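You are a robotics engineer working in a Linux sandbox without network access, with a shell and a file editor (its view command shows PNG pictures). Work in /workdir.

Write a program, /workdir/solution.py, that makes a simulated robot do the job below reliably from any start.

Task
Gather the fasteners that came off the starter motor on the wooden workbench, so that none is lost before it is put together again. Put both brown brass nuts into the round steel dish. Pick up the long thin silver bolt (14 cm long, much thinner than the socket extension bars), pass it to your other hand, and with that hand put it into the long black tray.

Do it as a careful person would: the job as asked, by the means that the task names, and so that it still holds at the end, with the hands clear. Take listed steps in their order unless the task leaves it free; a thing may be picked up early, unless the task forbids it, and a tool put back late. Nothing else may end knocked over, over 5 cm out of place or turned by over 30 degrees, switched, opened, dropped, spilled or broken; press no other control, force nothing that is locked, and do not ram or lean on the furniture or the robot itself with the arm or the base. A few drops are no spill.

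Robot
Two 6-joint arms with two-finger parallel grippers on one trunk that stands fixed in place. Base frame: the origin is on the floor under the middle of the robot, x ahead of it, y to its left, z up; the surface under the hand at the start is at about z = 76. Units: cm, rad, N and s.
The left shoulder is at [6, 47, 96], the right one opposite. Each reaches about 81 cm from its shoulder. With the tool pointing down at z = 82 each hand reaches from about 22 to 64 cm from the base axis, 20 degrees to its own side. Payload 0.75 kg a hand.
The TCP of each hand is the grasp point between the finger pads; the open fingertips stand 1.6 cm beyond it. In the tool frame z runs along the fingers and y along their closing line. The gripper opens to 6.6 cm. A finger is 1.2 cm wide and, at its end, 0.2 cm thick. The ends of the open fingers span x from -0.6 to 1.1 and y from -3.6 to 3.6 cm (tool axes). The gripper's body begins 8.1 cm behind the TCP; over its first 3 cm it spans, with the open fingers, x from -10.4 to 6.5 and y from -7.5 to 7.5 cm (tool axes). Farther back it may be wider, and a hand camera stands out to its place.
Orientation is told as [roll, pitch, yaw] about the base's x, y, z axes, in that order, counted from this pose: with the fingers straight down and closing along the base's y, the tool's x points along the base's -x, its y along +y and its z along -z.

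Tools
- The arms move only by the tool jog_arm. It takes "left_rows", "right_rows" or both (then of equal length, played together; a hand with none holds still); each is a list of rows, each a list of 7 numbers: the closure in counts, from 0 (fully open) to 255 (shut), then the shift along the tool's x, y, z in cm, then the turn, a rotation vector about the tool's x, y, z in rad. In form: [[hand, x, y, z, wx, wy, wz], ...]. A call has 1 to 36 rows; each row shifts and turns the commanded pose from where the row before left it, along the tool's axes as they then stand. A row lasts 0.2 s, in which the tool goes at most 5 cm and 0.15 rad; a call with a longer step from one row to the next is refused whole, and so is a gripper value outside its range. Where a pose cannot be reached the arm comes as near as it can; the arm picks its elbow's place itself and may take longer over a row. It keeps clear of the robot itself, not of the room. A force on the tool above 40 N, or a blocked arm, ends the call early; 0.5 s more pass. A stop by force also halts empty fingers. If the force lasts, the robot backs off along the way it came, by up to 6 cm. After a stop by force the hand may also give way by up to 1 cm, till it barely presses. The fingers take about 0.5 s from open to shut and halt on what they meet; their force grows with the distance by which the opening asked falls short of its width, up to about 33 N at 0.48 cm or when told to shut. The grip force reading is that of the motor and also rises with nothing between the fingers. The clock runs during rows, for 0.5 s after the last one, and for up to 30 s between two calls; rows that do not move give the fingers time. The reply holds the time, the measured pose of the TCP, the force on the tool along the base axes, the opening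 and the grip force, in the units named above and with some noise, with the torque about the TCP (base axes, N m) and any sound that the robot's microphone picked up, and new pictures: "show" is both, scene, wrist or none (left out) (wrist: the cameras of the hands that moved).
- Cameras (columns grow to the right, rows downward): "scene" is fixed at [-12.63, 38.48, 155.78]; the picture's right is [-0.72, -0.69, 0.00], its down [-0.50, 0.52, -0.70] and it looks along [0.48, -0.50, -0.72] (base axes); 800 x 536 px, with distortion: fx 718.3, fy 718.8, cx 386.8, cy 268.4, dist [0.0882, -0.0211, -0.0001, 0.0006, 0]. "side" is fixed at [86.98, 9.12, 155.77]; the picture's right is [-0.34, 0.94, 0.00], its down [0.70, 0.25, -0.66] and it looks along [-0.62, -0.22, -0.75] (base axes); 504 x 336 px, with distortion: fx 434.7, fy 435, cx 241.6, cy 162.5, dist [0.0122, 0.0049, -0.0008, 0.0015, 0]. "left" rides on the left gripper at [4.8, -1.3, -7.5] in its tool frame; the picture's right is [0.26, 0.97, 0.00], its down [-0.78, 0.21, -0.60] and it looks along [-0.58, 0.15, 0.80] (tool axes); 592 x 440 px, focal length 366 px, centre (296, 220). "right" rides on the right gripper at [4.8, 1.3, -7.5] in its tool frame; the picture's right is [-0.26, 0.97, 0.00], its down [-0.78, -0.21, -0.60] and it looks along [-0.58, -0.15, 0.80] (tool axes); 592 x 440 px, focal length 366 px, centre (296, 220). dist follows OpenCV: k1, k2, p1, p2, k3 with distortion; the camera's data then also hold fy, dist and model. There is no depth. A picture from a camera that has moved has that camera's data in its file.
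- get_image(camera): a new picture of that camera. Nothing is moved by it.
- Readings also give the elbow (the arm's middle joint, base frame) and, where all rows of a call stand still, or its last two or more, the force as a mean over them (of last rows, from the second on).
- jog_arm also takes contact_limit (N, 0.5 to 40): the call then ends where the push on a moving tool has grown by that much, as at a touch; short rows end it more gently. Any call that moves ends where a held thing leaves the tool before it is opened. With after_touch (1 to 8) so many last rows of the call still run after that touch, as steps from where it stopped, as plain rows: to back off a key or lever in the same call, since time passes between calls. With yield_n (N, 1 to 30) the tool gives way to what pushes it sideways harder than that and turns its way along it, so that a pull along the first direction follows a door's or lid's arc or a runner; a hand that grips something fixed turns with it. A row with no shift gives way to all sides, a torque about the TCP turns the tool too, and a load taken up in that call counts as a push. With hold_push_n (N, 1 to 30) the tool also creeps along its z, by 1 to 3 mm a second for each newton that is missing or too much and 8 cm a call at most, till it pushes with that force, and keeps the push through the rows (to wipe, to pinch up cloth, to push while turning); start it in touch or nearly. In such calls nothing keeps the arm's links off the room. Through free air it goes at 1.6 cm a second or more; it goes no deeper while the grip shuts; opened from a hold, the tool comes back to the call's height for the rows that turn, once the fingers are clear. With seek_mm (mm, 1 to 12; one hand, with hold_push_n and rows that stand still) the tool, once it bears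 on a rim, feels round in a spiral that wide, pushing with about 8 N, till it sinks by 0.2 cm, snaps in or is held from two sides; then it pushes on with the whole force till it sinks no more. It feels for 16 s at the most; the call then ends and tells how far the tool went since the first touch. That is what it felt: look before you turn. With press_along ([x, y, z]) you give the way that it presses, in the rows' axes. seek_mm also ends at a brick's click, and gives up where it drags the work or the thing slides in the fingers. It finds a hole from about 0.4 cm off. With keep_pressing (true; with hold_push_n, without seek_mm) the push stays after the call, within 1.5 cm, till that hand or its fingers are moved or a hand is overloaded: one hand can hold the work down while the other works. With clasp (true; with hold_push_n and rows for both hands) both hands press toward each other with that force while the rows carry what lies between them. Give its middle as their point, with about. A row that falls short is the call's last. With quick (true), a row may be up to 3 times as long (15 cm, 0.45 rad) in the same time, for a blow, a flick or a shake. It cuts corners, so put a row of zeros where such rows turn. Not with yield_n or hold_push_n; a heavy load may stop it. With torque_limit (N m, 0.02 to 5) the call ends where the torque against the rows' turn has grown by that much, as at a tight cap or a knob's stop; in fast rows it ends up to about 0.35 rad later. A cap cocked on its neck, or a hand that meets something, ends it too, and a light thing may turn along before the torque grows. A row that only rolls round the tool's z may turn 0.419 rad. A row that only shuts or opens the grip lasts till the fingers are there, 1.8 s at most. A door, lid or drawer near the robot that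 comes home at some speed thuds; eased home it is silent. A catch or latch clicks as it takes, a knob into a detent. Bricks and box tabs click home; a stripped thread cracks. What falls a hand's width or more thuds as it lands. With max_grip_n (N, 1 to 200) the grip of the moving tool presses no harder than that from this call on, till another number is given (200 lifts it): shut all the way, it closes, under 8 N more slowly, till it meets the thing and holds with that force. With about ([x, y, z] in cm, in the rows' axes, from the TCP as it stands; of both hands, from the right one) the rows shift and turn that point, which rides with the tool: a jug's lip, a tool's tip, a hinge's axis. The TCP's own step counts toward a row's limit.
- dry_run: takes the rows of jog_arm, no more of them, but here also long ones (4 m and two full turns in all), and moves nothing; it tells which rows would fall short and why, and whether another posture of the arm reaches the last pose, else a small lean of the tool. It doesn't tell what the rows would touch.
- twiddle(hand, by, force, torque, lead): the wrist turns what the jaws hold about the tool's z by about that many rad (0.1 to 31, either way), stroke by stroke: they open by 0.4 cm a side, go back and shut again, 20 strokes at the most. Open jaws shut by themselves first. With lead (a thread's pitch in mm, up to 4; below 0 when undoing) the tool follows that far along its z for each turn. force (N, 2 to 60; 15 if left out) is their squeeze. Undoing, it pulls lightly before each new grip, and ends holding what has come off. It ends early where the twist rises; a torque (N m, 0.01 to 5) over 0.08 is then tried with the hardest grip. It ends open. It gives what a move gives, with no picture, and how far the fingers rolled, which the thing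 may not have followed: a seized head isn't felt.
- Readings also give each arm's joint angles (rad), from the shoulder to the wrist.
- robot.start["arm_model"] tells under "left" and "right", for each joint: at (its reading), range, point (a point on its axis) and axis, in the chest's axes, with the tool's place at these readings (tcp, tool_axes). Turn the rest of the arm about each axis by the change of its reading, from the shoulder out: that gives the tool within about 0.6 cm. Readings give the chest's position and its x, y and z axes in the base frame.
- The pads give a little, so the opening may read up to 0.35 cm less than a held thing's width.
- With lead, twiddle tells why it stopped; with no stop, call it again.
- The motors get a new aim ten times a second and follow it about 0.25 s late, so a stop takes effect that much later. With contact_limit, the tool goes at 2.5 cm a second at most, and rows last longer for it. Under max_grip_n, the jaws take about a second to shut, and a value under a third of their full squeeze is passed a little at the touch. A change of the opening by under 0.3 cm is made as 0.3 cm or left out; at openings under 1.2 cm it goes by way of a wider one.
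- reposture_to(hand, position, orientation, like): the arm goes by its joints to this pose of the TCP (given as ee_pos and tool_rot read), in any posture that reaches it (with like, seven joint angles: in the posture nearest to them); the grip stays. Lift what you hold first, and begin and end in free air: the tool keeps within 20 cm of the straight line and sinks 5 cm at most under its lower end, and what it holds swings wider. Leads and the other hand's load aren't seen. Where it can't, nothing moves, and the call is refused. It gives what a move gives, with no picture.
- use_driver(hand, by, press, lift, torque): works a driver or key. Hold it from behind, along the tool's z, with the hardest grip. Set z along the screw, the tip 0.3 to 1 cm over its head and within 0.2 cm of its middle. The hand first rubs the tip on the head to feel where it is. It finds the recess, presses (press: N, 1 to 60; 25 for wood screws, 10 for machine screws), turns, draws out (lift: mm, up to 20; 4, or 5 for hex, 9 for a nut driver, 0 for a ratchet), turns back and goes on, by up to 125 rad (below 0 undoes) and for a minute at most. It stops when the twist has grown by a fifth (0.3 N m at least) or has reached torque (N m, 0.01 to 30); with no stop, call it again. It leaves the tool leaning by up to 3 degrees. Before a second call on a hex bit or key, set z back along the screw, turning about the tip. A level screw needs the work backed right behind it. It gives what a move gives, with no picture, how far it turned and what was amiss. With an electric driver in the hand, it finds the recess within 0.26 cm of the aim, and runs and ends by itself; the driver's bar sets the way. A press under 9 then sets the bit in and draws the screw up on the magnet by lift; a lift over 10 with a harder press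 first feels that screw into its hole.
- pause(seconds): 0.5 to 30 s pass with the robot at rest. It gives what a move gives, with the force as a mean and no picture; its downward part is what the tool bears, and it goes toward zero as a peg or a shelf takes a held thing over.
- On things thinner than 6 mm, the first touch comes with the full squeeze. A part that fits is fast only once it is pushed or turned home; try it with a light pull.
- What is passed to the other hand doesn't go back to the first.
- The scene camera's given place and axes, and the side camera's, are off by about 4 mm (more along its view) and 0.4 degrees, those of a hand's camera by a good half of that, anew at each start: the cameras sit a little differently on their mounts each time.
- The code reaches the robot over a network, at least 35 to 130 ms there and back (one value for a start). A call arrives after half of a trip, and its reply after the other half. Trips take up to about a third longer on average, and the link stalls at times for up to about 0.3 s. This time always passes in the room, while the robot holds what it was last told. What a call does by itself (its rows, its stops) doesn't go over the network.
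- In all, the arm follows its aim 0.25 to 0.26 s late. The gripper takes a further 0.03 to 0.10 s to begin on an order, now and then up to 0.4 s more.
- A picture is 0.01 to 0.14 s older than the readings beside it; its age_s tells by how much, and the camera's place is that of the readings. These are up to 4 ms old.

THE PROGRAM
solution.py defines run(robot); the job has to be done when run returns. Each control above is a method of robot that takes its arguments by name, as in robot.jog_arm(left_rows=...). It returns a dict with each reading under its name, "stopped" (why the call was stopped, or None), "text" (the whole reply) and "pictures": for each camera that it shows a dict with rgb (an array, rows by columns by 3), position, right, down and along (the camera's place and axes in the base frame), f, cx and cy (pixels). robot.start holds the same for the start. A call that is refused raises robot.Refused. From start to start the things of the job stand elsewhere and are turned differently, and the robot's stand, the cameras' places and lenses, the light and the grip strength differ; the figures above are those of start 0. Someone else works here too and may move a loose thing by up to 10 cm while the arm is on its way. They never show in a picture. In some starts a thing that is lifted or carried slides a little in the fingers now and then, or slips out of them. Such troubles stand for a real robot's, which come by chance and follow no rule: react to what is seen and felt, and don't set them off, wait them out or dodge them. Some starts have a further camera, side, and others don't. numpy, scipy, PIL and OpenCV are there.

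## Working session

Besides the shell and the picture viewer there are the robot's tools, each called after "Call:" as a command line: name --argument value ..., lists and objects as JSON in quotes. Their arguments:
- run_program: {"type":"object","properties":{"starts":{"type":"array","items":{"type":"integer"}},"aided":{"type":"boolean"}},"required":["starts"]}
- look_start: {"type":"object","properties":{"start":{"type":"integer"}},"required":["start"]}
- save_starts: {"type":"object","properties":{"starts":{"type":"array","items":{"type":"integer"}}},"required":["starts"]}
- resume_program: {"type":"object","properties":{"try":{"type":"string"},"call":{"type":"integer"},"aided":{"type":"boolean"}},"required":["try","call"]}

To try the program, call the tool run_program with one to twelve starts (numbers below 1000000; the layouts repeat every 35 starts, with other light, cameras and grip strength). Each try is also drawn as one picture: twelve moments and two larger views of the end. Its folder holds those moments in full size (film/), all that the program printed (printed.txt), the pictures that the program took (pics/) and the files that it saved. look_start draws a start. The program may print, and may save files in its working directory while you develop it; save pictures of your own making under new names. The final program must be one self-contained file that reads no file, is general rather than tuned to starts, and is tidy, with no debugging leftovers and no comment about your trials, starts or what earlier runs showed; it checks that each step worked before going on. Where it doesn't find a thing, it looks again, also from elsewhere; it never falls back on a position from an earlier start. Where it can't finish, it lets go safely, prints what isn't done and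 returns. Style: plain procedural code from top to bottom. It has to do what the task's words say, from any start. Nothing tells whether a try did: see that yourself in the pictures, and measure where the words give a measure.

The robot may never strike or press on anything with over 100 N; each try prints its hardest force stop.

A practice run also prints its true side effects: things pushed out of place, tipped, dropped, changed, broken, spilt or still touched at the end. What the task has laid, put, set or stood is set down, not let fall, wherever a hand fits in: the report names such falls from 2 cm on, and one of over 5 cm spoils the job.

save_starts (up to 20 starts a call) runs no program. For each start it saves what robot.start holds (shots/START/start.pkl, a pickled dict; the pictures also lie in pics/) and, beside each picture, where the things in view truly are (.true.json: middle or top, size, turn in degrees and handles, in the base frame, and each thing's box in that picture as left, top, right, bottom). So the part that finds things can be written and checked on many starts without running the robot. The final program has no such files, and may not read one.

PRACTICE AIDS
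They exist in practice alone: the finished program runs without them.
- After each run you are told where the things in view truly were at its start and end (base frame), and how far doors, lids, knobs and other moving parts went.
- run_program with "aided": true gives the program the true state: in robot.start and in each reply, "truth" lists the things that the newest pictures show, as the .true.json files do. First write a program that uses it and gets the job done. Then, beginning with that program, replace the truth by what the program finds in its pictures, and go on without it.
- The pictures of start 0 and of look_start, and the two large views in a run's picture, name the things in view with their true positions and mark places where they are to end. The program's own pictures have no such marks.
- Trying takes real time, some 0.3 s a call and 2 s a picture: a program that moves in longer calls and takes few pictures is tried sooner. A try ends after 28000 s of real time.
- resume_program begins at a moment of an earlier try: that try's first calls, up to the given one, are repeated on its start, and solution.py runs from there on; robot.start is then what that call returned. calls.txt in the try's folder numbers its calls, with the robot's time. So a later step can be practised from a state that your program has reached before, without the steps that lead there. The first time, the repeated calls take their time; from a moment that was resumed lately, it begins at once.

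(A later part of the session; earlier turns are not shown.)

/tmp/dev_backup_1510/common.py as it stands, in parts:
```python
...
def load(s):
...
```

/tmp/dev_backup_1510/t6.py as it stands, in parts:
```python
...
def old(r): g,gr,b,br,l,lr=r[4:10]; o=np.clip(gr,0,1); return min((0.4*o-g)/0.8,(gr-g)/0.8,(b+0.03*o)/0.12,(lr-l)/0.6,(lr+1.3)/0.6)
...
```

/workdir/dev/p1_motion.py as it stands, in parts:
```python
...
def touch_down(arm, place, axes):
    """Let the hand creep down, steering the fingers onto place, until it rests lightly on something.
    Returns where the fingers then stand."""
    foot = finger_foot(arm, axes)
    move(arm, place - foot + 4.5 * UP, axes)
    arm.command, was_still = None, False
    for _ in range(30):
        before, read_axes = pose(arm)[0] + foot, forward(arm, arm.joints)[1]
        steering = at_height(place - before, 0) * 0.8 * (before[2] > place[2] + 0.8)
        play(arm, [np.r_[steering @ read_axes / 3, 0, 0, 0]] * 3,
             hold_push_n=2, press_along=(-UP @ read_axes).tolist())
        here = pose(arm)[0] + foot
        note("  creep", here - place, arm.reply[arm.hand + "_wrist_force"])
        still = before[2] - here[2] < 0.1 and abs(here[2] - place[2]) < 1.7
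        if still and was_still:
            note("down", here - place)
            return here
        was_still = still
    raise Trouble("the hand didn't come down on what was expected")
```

```bash
cd /workdir && cat > dev/cmp.py <<'EOF'
import pickle,numpy as np,sys
a=pickle.load(open('/tmp/old.pkl','rb')); b=pickle.load(open(sys.argv[1] if len(sys.argv)>1 else '/tmp/new.pkl','rb'))
print(len(a),len(b))
for k in ('dish','tray','nuthits','nutfalse'):
    x=np.array([a[r][k] for r in a]); y=np.array([b[r][k] for r in a])
    print(k,'old',np.round(np.sort(x)[:5],2),round(x.mean(),2),x.max().round(2),'new',np.round(np.sort(y)[:5],2),round(y.mean(),2),y.max().round(2))
x=np.array([a[r]['err'] for r in a]); y=np.array([b[r]['err'] for r in a])
print('err max old',x.max(0).round(2),'new',y.max(0).round(2)); print('err med old',np.median(x,0).round(2),'new',np.median(y,0).round(2))
for r in a:
    if np.abs(np.array(a[r]['err'])-b[r]['err']).max()>0.3 or abs(a[r]['nuthits']-b[r]['nuthits'])>0 or a[r]['nutfalse']!=b[r]['nutfalse']: print(r,np.round(a[r]['err'],1),np.round(b[r]['err'],1),a[r]['nuthits'],b[r]['nuthits'],a[r]['nutfalse'],b[r]['nutfalse'])
bl=np.array([v for r in b for v in b[r]['black']]); print('black',bl.min(),np.percentile(bl,[5,50,95]),bl.max())
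cf={'confirm dish':[],'confirm tray':[]}
for r in a:
    for n,v in a[r]['views'].items():
        w=b[r]['views'].get(n)
        if v[0].startswith('confirm'): cf[v[0]].append((v[1],w[1],r,n))
        elif v!=w: print(r,n,v,w)
for k,l in cf.items():
    print(k,'old',np.round(sorted(x[0] for x in l)[:8],2),'new',np.round(sorted(x[1] for x in l)[:8],2))
    print([ (round(x[0],2),round(x[1],2),x[2],x[3]) for x in l if x[1]<x[0]-0.12])
EOF
python3 dev/cmp.py
```

```text
48 48
dish old [0.75 0.77 0.77 0.77 0.79] 0.83 0.9 new [0.78 0.78 0.8  0.8  0.81] 0.85 0.91
tray old [0.27 0.37 0.41 0.42 0.45] 0.57 0.7 new [0.44 0.46 0.49 0.49 0.5 ] 0.59 0.7
nuthits old [7 7 7 8 8] 9.9 12 new [7 7 7 8 8] 9.88 12
nutfalse old [0 0 0 0 0] 0.02 1 new [0 0 0 0 0] 0.04 1
err max old [1.38 6.34 1.55 1.46] new [1.38 6.34 1.55 1.44]
err med old [0.51 0.75 0.56 0.49] new [0.54 0.72 0.57 0.5 ]
014_start102 [0.3 0.4 0.9 0.7] [0.7 0.4 0.9 0.7] 8 8 0 0
014_start103 [0.7 0.8 0.6 0.5] [0.7 0.9 0.6 0.5] 12 11 0 0
016_start148 [0.7 0.2 0.8 0.6] [0.7 0.2 0.8 0.6] 10 10 0 1
021_start376951 [0.3 0.6 0.2 0.2] [0.3 0.2 0.2 0.2] 11 11 0 0
021_start776839 [1.  0.9 1.  0.9] [1.1 0.2 1.  1. ] 11 11 1 1
black 0.31206202507019043 [0.33398396 0.35896909 0.39127362] 0.4260072708129883
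012_start7 68 ('see', 2, 1, 0, 12, 0) ('see', 2, 1, 0, 11, 0)
014_start100 179 ('see', 0, 0, 0, 3, 0) ('see', 0, 0, 0, 14, 0)
014_start101 134 ('see', 1, 0, 0, 0, 0) ('see', 1, 0, 0, 4, 0)
014_start106 84 ('see', 0, 1, 0, 0, 0) ('see', 1, 1, 0, 0, 0)
014_start106 220 ('see', 0, 0, 0, 0, 8) ('see', 0, 0, 0, 15, 8)
014_start107 179 ('see', 2, 2, 1, 8, 0) ('see', 2, 2, 1, 7, 0)
014_start108 95 ('see', 1, 0, 0, 3, 0) ('see', 1, 0, 0, 4, 0)
016_start144 97 ('see', 1, 0, 0, 4, 0) ('see', 1, 0, 0, 0, 0)
016_start144 199 ('see', 0, 0, 0, 15, 0) ('see', 0, 0, 0, 16, 0)
016_start144 203 ('see', 0, 0, 0, 15, 0) ('see', 0, 0, 0, 0, 0)
016_start146 58 ('see', 1, 0, 0, 4, 0) ('see', 1, 0, 0, 5, 0)
016_start150 179 ('see', 0, 0, 0, 4, 0) ('see', 0, 0, 0, 13, 0)
016_start151 196 ('see', 2, 2, 0, 4, 0) ('see', 2, 2, 0, 3, 0)
016_start153 167 ('see', 0, 0, 0, 15, 0) ('see', 0, 0, 0, 0, 0)
019_start267 173 ('see', 0, 0, 0, 4, 0) ('see', 0, 0, 0, 0, 0)
019_start268 440 ('see', 0, 0, 0, 3, 7) ('see', 0, 0, 0, 12, 7)
019_start271 193 ('see', 1, 2, 0, 14, 0) ('see', 2, 2, 0, 14, 0)
019_start271 200 ('see', 2, 2, 0, 7, 0) ('see', 2, 2, 0, 8, 0)
confirm dish old [0.   0.07 0.07 0.22 0.66 0.67 0.71 0.73] new [0.   0.08 0.2  0.22 0.66 0.67 0.74 0.74]
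[]
confirm tray old [0.66 0.66 0.74 0.74 0.77 0.8  0.8  0.83] new [0.69 0.74 0.77 0.79 0.82 0.83 0.85 0.85]
[]
```

```bash
cd /workdir && sed -i 's/    for _ in range(30):/    for _ in range(45):/' dev/p1_motion.py && grep -n "range(45)" dev/p1_motion.py && cat dev/build.sh && dev/build.sh && md5sum solution.py && python3 -m pyflakes solution.py 2>/dev/null; python3 -c "import ast;ast.parse(open('solution.py').read())" && grep -n "note(\|open(\|pickle" solution.py; cp solution.py dev/final_B.py; diff dev/final_A.py solution.py
```

```text
275:    for _ in range(45):
#!/bin/bash
# build.sh dev : with notes + logging;  build.sh : final (note lines stripped)
cd /workdir/dev
if [ "$1" = dev ]; then cat p1_motion.py p2_vision.py p2b_find.py p3_job.py wrap.py > ../solution.py
else cat p1_motion.py p2_vision.py p2b_find.py p3_job.py | grep -v '^ *note(' > ../solution.py; fi
python -m py_compile ../solution.py && wc -l ../solution.py; rm -rf ../__pycache__
1139 ../solution.py
20b7aaef0a6461436bbe9c63f4f21cd0  solution.py
20a21
> WOOD_YELLOW = 0.38                   # how much yellower the bench is than steel or black
140c141,142
<                           offsets=np.zeros(6), command=None, closure=0, pitch=0, ahead=0.0, bench_colour=None)
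---
>                           offsets=np.zeros(6), command=None, closure=0, pitch=0, ahead=0.0,
>                           black=None, bench_colour=None)
273c275
<     for _ in range(30):
---
>     for _ in range(45):
287a290,293
> def yellowness(logs):
>     return (logs[..., 0] + logs[..., 1]) / 2 - logs[..., 2]
> 
> 
291,292d296
<     lens = np.array([[picture["f"], 0, picture["cx"]], [0, picture["f"], picture["cy"]], [0, 0, 1.0]])
<     view = SimpleNamespace(lens=lens, arm=arm, joints=arm.joints, opening=arm.opening)
294,301c298,299
<     yellow = (logs[..., 0] + logs[..., 1]) / 2 - logs[..., 2]
<     wood = (yellow > 0.17) & (logs[..., 1] > 3.7) & (np.abs(logs[..., 0] - logs[..., 1]) < 0.22)
<     if wood.mean() > 0.08 or arm.bench_colour is None:
<         arm.bench_colour = np.median(logs[wood] if wood.any() else logs.reshape(-1, 3), axis=0)
<     bench = arm.bench_colour
<     view.grey = 1 - yellow / max((bench[0] + bench[1]) / 2 - bench[2], 0.15)
<     view.brown = (logs[..., 0] - logs[..., 1]) - (bench[0] - bench[1])
<     view.light = logs.mean(axis=2) - bench.mean()
---
>     lens = np.array([[picture["f"], 0, picture["cx"]], [0, picture["f"], picture["cy"]], [0, 0, 1.0]])
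>     view = SimpleNamespace(lens=lens, size=logs.shape[:2], arm=arm, joints=arm.joints, opening=arm.opening)
303a302,312
>     if arm.black is None:
>         # The fingers are black, so they show the camera's colour cast.
>         covered = logs[view.valid == 0]
>         arm.black = np.median(covered[covered[:, 1] <= np.median(covered[:, 1])], axis=0)
>     wood = (yellowness(logs - arm.black) > WOOD_YELLOW / 2) & (logs[..., 1] > 3.7)
>     if wood.mean() > 0.08 or arm.bench_colour is None:
>         arm.bench_colour = np.median(logs[wood] if wood.any() else logs.reshape(-1, 3), axis=0)
>     logs -= arm.bench_colour
>     view.grey = -yellowness(logs) / WOOD_YELLOW
>     view.brown = logs[..., 0] - logs[..., 1]
>     view.light = logs.mean(axis=2)
327c336
<     covered = np.zeros(view.grey.shape, np.uint8)
---
>     covered = np.zeros(view.size, np.uint8)
```

Call:
run_program --starts '[127,5,197,26,58,19,32]'

```text
start 127: the program ran to its end; ended at 266 s after 196 calls; force stops 0; side effects: none; picture: runs/022_start127/film.png
truly, at the start (base frame, cm): terminal nut middle [32.2, 7.1, 76.3], turned 84.0 degrees; steel parts dish middle [44.9, -2.8, 78.1], turned -11.0 degrees; terminal nut middle [47.2, 21.2, 76.3], turned -179.0 degrees; 5 mm through bolt middle [40.0, 14.0, 76.3], turned -90.0 degrees; black tray top [40.7, -23.6, 76.4], turned 3.0 degrees; parts tray middle [40.7, -23.6, 78.8], turned 3.0 degrees; left case latch middle [55.8, -16.7, 76.5], turned to 0.0 degrees (shut -90.0, open 0.0); swivel adapter middle [62.0, -15.6, 78.0], turned -180.0 degrees; swivel block middle [62.0, -16.5, 78.0], turned to -0.0 degrees (shut -40.0, open 40.0); swivel adapter's drive middle [62.0, -17.5, 78.0], turned to 0.0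 degrees (shut -40.0, open 40.0); pinion middle [58.2, 23.9, 81.4], turned to 0.0 degrees (shut 0.0, open 360.0); tee bar head middle [64.5, -20.4, 77.9], slid to -0.0 (shut -4.9, open 4.9); sliding tee bar middle [64.8, -20.4, 78.0], turned -180.0 degrees; right case latch middle [55.8, -36.0, 76.5], turned to 0.0 degrees (shut -90.0, open 0.0); long extension bar middle [66.8, -21.8, 78.0], turned 0.0 degrees; drive adapter middle [69.7, -11.5, 76.9], turned -112.0 degrees
truly, at the end (base frame, cm): terminal nut middle [42.3, -4.7, 77.7], turned 30.0 degrees; steel parts dish middle [44.9, -2.8, 78.1], turned -11.0 degrees; terminal nut middle [43.3, 0.1, 77.7], turned 136.0 degrees; 5 mm through bolt middle [40.8, -23.7, 76.7], turned 94.0 degrees; black tray top [40.7, -23.6, 76.4], turned 3.0 degrees; parts tray middle [40.7, -23.6, 78.8], turned 3.0 degrees; right case latch middle [55.8, -36.0, 76.5], turned to 0.0 degrees (shut -90.0, open 0.0); pinion middle [58.2, 23.9, 81.4], turned to 0.0 degrees (shut 0.0, open 360.0)
truly, parts that move: left case latch turns from -90 (shut) to 0 (open) degrees: 0 at the start, 0 to 0 on the way, 0 at the end; swivel block turns from -40 (shut) to 40 (open) degrees: -0 at the start, -0 to -0 on the way, -0 at the end; swivel adapter's drive turns from -40 (shut) to 40 (open) degrees: 0 at the start, 0 to 0 on the way, 0 at the end; pinion turns from 0 (shut) to 360 (open) degrees: 0 at the start, 0 to 0 on the way, 0 at the end; tee bar head slides from -49 (shut) to 49 (open) mm: -0 at the start, -0 to -0 on the way, -0 at the end; right case latch turns from -90 (shut) to 0 (open) degrees: 0 at the start, 0 to 0 on the way, 0 at the end; ratchet reversing lever turns from -25 (shut) to 0 (open) degrees: -25 at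 the start, -25 to -25 on the way, -25 at the end
Done: both nuts are in the dish and the bolt is in the tray.

start 5: the program ran to its end; ended at 277 s after 200 calls; force stops 0; side effects: none; picture: runs/022_start5/film.png
truly, at the start (base frame, cm): terminal nut middle [49.4, 28.5, 76.3], turned 44.0 degrees; steel parts dish middle [43.4, 0.6, 78.1], turned 6.0 degrees; terminal nut middle [39.5, 22.6, 76.3], turned -107.0 degrees; 5 mm through bolt middle [40.0, 14.0, 76.3], turned -90.0 degrees; black tray top [33.0, -27.5, 76.4], turned -52.0 degrees; parts tray middle [33.0, -27.5, 78.8], turned -52.0 degrees; left case latch middle [55.8, -16.7, 76.5], turned to 0.0 degrees (shut -90.0, open 0.0); pinion middle [58.2, 23.9, 81.4], turned to 0.0 degrees (shut 0.0, open 360.0); swivel adapter middle [62.0, -15.6, 78.0], turned -180.0 degrees; swivel block middle [62.0, -16.5, 78.0], turned to -0.0 degrees (shut -40.0, open 40.0); swivel adapter's drive middle [62.0, -17.5, 78.0], turned to 0.0 degrees (shut -40.0, open 40.0); tee bar head middle [64.5, -20.4, 77.9], slid to -0.0 (shut -4.9, open 4.9); sliding tee bar middle [64.8, -20.4, 78.0], turned 180.0 degrees; starter motor middle [67.7, 17.6, 79.6], turned -117.0 degrees; right case latch middle [55.8, -36.0, 76.5], turned to 0.0 degrees (shut -90.0, open 0.0); long extension bar middle [66.8, -21.8, 78.0], turned 0.0 degrees
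truly, at the end (base frame, cm): terminal nut middle [40.9, 0.9, 77.7], turned 45.0 degrees; steel parts dish middle [43.4, 0.6, 78.1], turned 6.0 degrees; terminal nut middle [42.2, 3.4, 77.7], turned -90.0 degrees; 5 mm through bolt middle [33.5, -28.8, 76.7], turned 36.0 degrees; black tray top [33.2, -27.4, 76.4], turned -52.0 degrees; parts tray middle [33.2, -27.4, 78.8], turned -52.0 degrees; right case latch middle [55.8, -36.0, 76.5], turned to 0.0 degrees (shut -90.0, open 0.0); pinion middle [58.2, 23.9, 81.4], turned to 0.0 degrees (shut 0.0, open 360.0)
truly, parts that move: left case latch turns from -90 (shut) to 0 (open) degrees: 0 at the start, 0 to 0 on the way, 0 at the end; pinion turns from 0 (shut) to 360 (open) degrees: 0 at the start, 0 to 0 on the way, 0 at the end; swivel block turns from -40 (shut) to 40 (open) degrees: -0 at the start, -0 to -0 on the way, -0 at the end; swivel adapter's drive turns from -40 (shut) to 40 (open) degrees: 0 at the start, 0 to 0 on the way, 0 at the end; tee bar head slides from -49 (shut) to 49 (open) mm: -0 at the start, -0 to -0 on the way, -0 at the end; right case latch turns from -90 (shut) to 0 (open) degrees: 0 at the start, 0 to 0 on the way, 0 at the end
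Done: both nuts are in the dish and the bolt is in the tray.

start 197: the program ran to its end; ended at 272 s after 198 calls; force stops 0; side effects: none; picture: runs/022_start197/film.png
truly, at the start (base frame, cm): terminal nut middle [32.2, 7.1, 76.3], turned 84.0 degrees; steel parts dish middle [44.9, -2.8, 78.1], turned -11.0 degrees; terminal nut middle [47.2, 21.2, 76.3], turned -179.0 degrees; 5 mm through bolt middle [40.0, 14.0, 76.3], turned -90.0 degrees; black tray top [40.7, -23.6, 76.4], turned 3.0 degrees; parts tray middle [40.7, -23.6, 78.8], turned 3.0 degrees; left case latch middle [55.8, -16.7, 76.5], turned to 0.0 degrees (shut -90.0, open 0.0); pinion middle [58.2, 23.9, 81.4], turned to 0.0 degrees (shut 0.0, open 360.0); swivel adapter middle [62.0, -15.6, 78.0], turned -180.0 degrees; swivel block middle [62.0, -16.5, 78.0], turned to -0.0 degrees (shut -40.0, open 40.0); swivel adapter's drive middle [62.0, -17.5, 78.0], turned to 0.0 degrees (shut -40.0, open 40.0); tee bar head middle [64.5, -20.4, 77.9], slid to -0.0 (shut -4.9, open 4.9); sliding tee bar middle [64.8, -20.4, 78.0], turned 180.0 degrees; right case latch middle [55.8, -36.0, 76.5], turned to 0.0 degrees (shut -90.0, open 0.0); long extension bar middle [66.8, -21.8, 78.0], turned 0.0 degrees; starter motor middle [67.7, 17.6, 79.6], turned -117.0 degrees
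truly, at the end (base frame, cm): terminal nut middle [42.9, -5.7, 77.7], turned 31.0 degrees; steel parts dish middle [44.9, -2.8, 78.1], turned -11.0 degrees; terminal nut middle [43.3, -0.2, 77.7], turned 135.0 degrees; 5 mm through bolt middle [40.5, -23.7, 76.7], turned 91.0 degrees; black tray top [40.7, -23.6, 76.4], turned 3.0 degrees; parts tray middle [40.7, -23.6, 78.8], turned 3.0 degrees; right case latch middle [55.8, -36.0, 76.5], turned to 0.0 degrees (shut -90.0, open 0.0); pinion middle [58.2, 23.9, 81.4], turned to 0.0 degrees (shut 0.0, open 360.0)
truly, parts that move: left case latch turns from -90 (shut) to 0 (open) degrees: 0 at the start, 0 to 0 on the way, 0 at the end; pinion turns from 0 (shut) to 360 (open) degrees: 0 at the start, 0 to 0 on the way, 0 at the end; swivel block turns from -40 (shut) to 40 (open) degrees: -0 at the start, -0 to -0 on the way, -0 at the end; swivel adapter's drive turns from -40 (shut) to 40 (open) degrees: 0 at the start, 0 to 0 on the way, 0 at the end; tee bar head slides from -49 (shut) to 49 (open) mm: -0 at the start, -0 to -0 on the way, -0 at the end; right case latch turns from -90 (shut) to 0 (open) degrees: 0 at the start, 0 to 0 on the way, 0 at the end; ratchet reversing lever turns from -25 (shut) to 0 (open) degrees: -25 at the start, -25 to -25 on the way, -25 at the end
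Done: both nuts are in the dish and the bolt is in the tray.

start 26: the program ran to its end; ended at 268 s after 198 calls; force stops 0; side effects: none; picture: runs/022_start26/film.png
truly, at the start (base frame, cm): terminal nut middle [37.5, 12.3, 76.3], turned -71.0 degrees; steel parts dish middle [34.2, -20.7, 78.1], turned 169.0 degrees; terminal nut middle [45.3, -2.2, 76.3], turned 171.0 degrees; 5 mm through bolt middle [40.0, -6.0, 76.3], turned -90.0 degrees; black tray top [35.6, -46.1, 76.4], turned -62.0 degrees; parts tray middle [35.6, -46.1, 78.8], turned -62.0 degrees; left case latch middle [55.8, -36.7, 76.5], turned to 0.0 degrees (shut -90.0, open 0.0); swivel adapter middle [62.0, -35.6, 78.0], turned -180.0 degrees; swivel block middle [62.0, -36.5, 78.0], turned to -0.0 degrees (shut -40.0, open 40.0); swivel adapter's drive middle [62.0, -37.5, 78.0], turned to 0.0 degrees (shut -40.0, open 40.0); tee bar head middle [64.5, -40.4, 77.9], slid to -0.0 (shut -4.9, open 4.9); sliding tee bar middle [64.8, -40.4, 78.0], turned 180.0 degrees; pinion middle [58.2, 3.9, 81.4], turned to 0.0 degrees (shut 0.0, open 360.0); long extension bar middle [66.8, -41.8, 78.0], turned 0.0 degrees; drive adapter middle [69.7, -31.5, 76.9], turned -112.0 degrees; ratchet reversing lever middle [70.2, -36.8, 78.7], turned to -25.0 degrees (shut -25.0, open 0.0)
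truly, at the end (base frame, cm): terminal nut middle [31.9, -23.6, 77.7], turned -106.0 degrees; steel parts dish middle [34.2, -20.7, 78.1], turned 169.0 degrees; terminal nut middle [36.2, -22.3, 77.7], turned 135.0 degrees; 5 mm through bolt middle [35.5, -46.5, 76.7], turned 25.0 degrees; black tray top [35.4, -46.2, 76.4], turned -62.0 degrees; parts tray middle [35.4, -46.2, 78.8], turned -62.0 degrees; left case latch middle [55.8, -36.7, 76.5], turned to 0.0 degrees (shut -90.0, open 0.0); right case latch middle [55.8, -56.0, 76.5], turned to 0.0 degrees (shut -90.0, open 0.0); swivel adapter's drive middle [62.0, -37.5, 78.0], turned to 0.0 degrees (shut -40.0, open 40.0); swivel block middle [62.0, -36.5, 78.0], turned to -0.0 degrees (shut -40.0, open 40.0); swivel adapter middle [62.0, -35.6, 78.0], turned -180.0 degrees; tee bar head middle [64.5, -40.4, 77.9], slid to -0.0 (shut -4.9, open 4.9); sliding tee bar middle [64.8, -40.4, 78.0], turned 180.0 degrees
truly, parts that move: left case latch turns from -90 (shut) to 0 (open) degrees: 0 at the start, 0 to 0 on the way, 0 at the end; swivel block turns from -40 (shut) to 40 (open) degrees: -0 at the start, -0 to -0 on the way, -0 at the end; swivel adapter's drive turns from -40 (shut) to 40 (open) degrees: 0 at the start, 0 to 0 on the way, 0 at the end; tee bar head slides from -49 (shut) to 49 (open) mm: -0 at the start, -0 to -0 on the way, -0 at the end; pinion turns from 0 (shut) to 360 (open) degrees: 0 at the start, 0 to 0 on the way, 0 at the end; ratchet reversing lever turns from -25 (shut) to 0 (open) degrees: -25 at the start, -25 to -25 on the way, -25 at the end; right case latch turns from -90 (shut) to 0 (open) degrees: 0 at the start, 0 to 0 on the way, 0 at the end
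Done: both nuts are in the dish and the bolt is in the tray.

start 58: the program ran to its end; ended at 261 s after 195 calls; force stops 0; side effects: none; picture: runs/022_start58/film.png
truly, at the start (base frame, cm): terminal nut middle [41.4, 16.2, 76.3], turned 153.0 degrees; steel parts dish middle [39.6, -8.4, 78.1], turned 37.0 degrees; terminal nut middle [45.2, 11.1, 76.3], turned 57.0 degrees; 5 mm through bolt middle [40.0, 4.0, 76.3], turned -90.0 degrees; black tray top [36.1, -37.4, 76.4], turned -99.0 degrees; pinion middle [58.2, 13.9, 81.4], turned to 0.0 degrees (shut 0.0, open 360.0); parts tray middle [36.1, -37.4, 78.8], turned -99.0 degrees; starter motor middle [67.7, 7.6, 79.6], turned -117.0 degrees; left case latch middle [55.8, -26.7, 76.5], turned to 0.0 degrees (shut -90.0, open 0.0); swivel adapter middle [62.0, -25.6, 78.0], turned -180.0 degrees; swivel block middle [62.0, -26.5, 78.0], turned to -0.0 degrees (shut -40.0, open 40.0); swivel adapter's drive middle [62.0, -27.5, 78.0], turned to 0.0 degrees (shut -40.0, open 40.0); tee bar head middle [64.5, -30.4, 77.9], slid to -0.0 (shut -4.9, open 4.9); sliding tee bar middle [64.8, -30.4, 78.0], turned -180.0 degrees; black hex key middle [69.0, -4.3, 76.2], turned 2.0 degrees; 8 mm deep socket middle [76.0, 23.4, 76.6], turned 43.0 degrees
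truly, at the end (base frame, cm): terminal nut middle [38.0, -5.9, 77.7], turned 119.0 degrees; steel parts dish middle [39.6, -8.4, 78.1], turned 36.0 degrees; terminal nut middle [38.8, -9.9, 77.7], turned -1.0 degrees; 5 mm through bolt middle [36.6, -37.6, 76.7], turned 168.0 degrees; black tray top [36.7, -37.5, 76.4], turned -100.0 degrees; parts tray middle [36.7, -37.5, 78.8], turned -100.0 degrees; right case latch middle [55.8, -46.0, 76.5], turned to 0.0 degrees (shut -90.0, open 0.0); left case latch middle [55.8, -26.7, 76.5], turned to 0.0 degrees (shut -90.0, open 0.0)
truly, parts that move: pinion turns from 0 (shut) to 360 (open) degrees: 0 at the start, 0 to 0 on the way, 0 at the end; left case latch turns from -90 (shut) to 0 (open) degrees: 0 at the start, 0 to 0 on the way, 0 at the end; swivel block turns from -40 (shut) to 40 (open) degrees: -0 at the start, -0 to -0 on the way, -0 at the end; swivel adapter's drive turns from -40 (shut) to 40 (open) degrees: 0 at the start, 0 to 0 on the way, 0 at the end; tee bar head slides from -49 (shut) to 49 (open) mm: -0 at the start, -0 to -0 on the way, -0 at the end; right case latch turns from -90 (shut) to 0 (open) degrees: 0 at the start, 0 to 0 on the way, 0 at the end; ratchet reversing lever turns from -25 (shut) to 0 (open) degrees: -25 at the start, -25 to -25 on the way, -25 at the end
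Done: both nuts are in the dish and the bolt is in the tray.

start 19: the program ran to its end; ended at 288 s after 210 calls; force stops 0; side effects: none; picture: runs/022_start19/film.png
truly, at the start (base frame, cm): terminal nut middle [46.9, 27.9, 76.3], turned 129.0 degrees; steel parts dish middle [31.5, 1.0, 78.1], turned 41.0 degrees; terminal nut middle [52.7, 20.5, 76.3], turned -30.0 degrees; 5 mm through bolt middle [40.0, 14.0, 76.3], turned -90.0 degrees; black tray top [34.9, -23.1, 76.4], turned -13.0 degrees; parts tray middle [34.9, -23.1, 78.8], turned -13.0 degrees; pinion middle [58.2, 23.9, 81.4], turned to 0.0 degrees (shut 0.0, open 360.0); left case latch middle [55.8, -16.7, 76.5], turned to 0.0 degrees (shut -90.0, open 0.0); swivel adapter middle [62.0, -15.6, 78.0], turned -180.0 degrees; swivel block middle [62.0, -16.5, 78.0], turned to -0.0 degrees (shut -40.0, open 40.0); swivel adapter's drive middle [62.0, -17.5, 78.0], turned to 0.0 degrees (shut -40.0, open 40.0); starter motor middle [67.7, 17.6, 79.6], turned -117.0 degrees; tee bar head middle [64.5, -20.4, 77.9], slid to -0.0 (shut -4.9, open 4.9); sliding tee bar middle [64.8, -20.4, 78.0], turned -180.0 degrees; drive adapter middle [69.7, -11.5, 76.9], turned -112.0 degrees; long extension bar middle [66.8, -21.8, 78.0], turned 0.0 degrees
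truly, at the end (base frame, cm): terminal nut middle [32.0, 2.6, 77.7], turned 89.0 degrees; steel parts dish middle [31.5, 1.0, 78.1], turned 41.0 degrees; terminal nut middle [28.6, 2.7, 77.7], turned -30.0 degrees; 5 mm through bolt middle [35.0, -23.6, 76.7], turned 75.0 degrees; black tray top [34.9, -23.3, 76.4], turned -14.0 degrees; parts tray middle [34.9, -23.3, 78.8], turned -14.0 degrees; right case latch middle [55.8, -36.0, 76.5], turned to 0.0 degrees (shut -90.0, open 0.0); pinion middle [58.2, 23.9, 81.4], turned to 0.0 degrees (shut 0.0, open 360.0)
truly, parts that move: pinion turns from 0 (shut) to 360 (open) degrees: 0 at the start, 0 to 0 on the way, 0 at the end; left case latch turns from -90 (shut) to 0 (open) degrees: 0 at the start, 0 to 0 on the way, 0 at the end; swivel block turns from -40 (shut) to 40 (open) degrees: -0 at the start, -0 to -0 on the way, -0 at the end; swivel adapter's drive turns from -40 (shut) to 40 (open) degrees: 0 at the start, 0 to 0 on the way, 0 at the end; tee bar head slides from -49 (shut) to 49 (open) mm: -0 at the start, -0 to -0 on the way, -0 at the end; right case latch turns from -90 (shut) to 0 (open) degrees: 0 at the start, 0 to 0 on the way, 0 at the end; ratchet reversing lever turns from -25 (shut) to 0 (open) degrees: -25 at the start, -25 to -25 on the way, -25 at the end
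Done: both nuts are in the dish and the bolt is in the tray.

start 32: the program ran to its end; ended at 324 s after 231 calls; force stops 0; side effects: none; picture: runs/022_start32/film.png
truly, at the start (base frame, cm): terminal nut middle [43.2, 32.1, 76.3], turned -106.0 degrees; steel parts dish middle [39.5, 2.0, 78.1], turned 67.0 degrees; terminal nut middle [34.4, 19.4, 76.3], turned -31.0 degrees; 5 mm through bolt middle [40.0, 14.0, 76.3], turned -90.0 degrees; black tray top [39.9, -25.6, 76.4], turned -108.0 degrees; pinion middle [58.2, 23.9, 81.4], turned to 0.0 degrees (shut 0.0, open 360.0); parts tray middle [39.9, -25.6, 78.8], turned -108.0 degrees; starter motor middle [67.7, 17.6, 79.6], turned -117.0 degrees; left case latch middle [55.8, -16.7, 76.5], turned to 0.0 degrees (shut -90.0, open 0.0); swivel adapter middle [62.0, -15.6, 78.0], turned -180.0 degrees; swivel block middle [62.0, -16.5, 78.0], turned to -0.0 degrees (shut -40.0, open 40.0); swivel adapter's drive middle [62.0, -17.5, 78.0], turned to 0.0 degrees (shut -40.0, open 40.0); tee bar head middle [64.5, -20.4, 77.9], slid to -0.0 (shut -4.9, open 4.9); sliding tee bar middle [64.8, -20.4, 78.0], turned 180.0 degrees; drive adapter middle [69.7, -11.5, 76.9], turned -112.0 degrees; long extension bar middle [66.8, -21.8, 78.0], turned 0.0 degrees
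truly, at the end (base frame, cm): terminal nut middle [36.7, 3.5, 77.7], turned -149.0 degrees; steel parts dish middle [39.4, 1.8, 78.1], turned 68.0 degrees; terminal nut middle [39.4, 5.0, 77.7], turned -44.0 degrees; 5 mm through bolt middle [39.5, -26.6, 76.7], turned 160.0 degrees; black tray top [39.6, -25.5, 76.4], turned -108.0 degrees; parts tray middle [39.6, -25.5, 78.8], turned -108.0 degrees; right case latch middle [55.8, -36.0, 76.5], turned to 0.0 degrees (shut -90.0, open 0.0); pinion middle [58.2, 23.9, 81.4], turned to 0.0 degrees (shut 0.0, open 360.0)
truly, parts that move: pinion turns from 0 (shut) to 360 (open) degrees: 0 at the start, 0 to 0 on the way, 0 at the end; left case latch turns from -90 (shut) to 0 (open) degrees: 0 at the start, 0 to 0 on the way, 0 at the end; swivel block turns from -40 (shut) to 40 (open) degrees: -0 at the start, -0 to -0 on the way, -0 at the end; swivel adapter's drive turns from -40 (shut) to 40 (open) degrees: 0 at the start, 0 to 0 on the way, 0 at the end; tee bar head slides from -49 (shut) to 49 (open) mm: -0 at the start, -0 to -0 on the way, -0 at the end; right case latch turns from -90 (shut) to 0 (open) degrees: 0 at the start, 0 to 0 on the way, 0 at the end; ratchet reversing lever turns from -25 (shut) to 0 (open) degrees: -25 at the start, -25 to -25 on the way, -25 at the end
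Done: both nuts are in the dish and the bolt is in the tray.
```

```bash
cd /workdir && md5sum solution.py dev/final_B.py && ls runs | grep '^02'; python3 -c "
import random
print([random.SystemRandom().randrange(1000,1000000) for _ in range(12)])"
```

```text
20b7aaef0a6461436bbe9c63f4f21cd0  solution.py
20b7aaef0a6461436bbe9c63f4f21cd0  dev/final_B.py
020_start268
021_start268853
021_start376951
021_start556787
021_start654159
021_start684704
021_start724985
021_start776839
021_start778820
021_start834820
021_start883388
021_start968127
021_start989230
022_start127
022_start19
022_start197
022_start26
022_start32
022_start5
022_start58
[602052, 425063, 32633, 81744, 964360, 485842, 214982, 150261, 994010, 449681, 468259, 969352]
```

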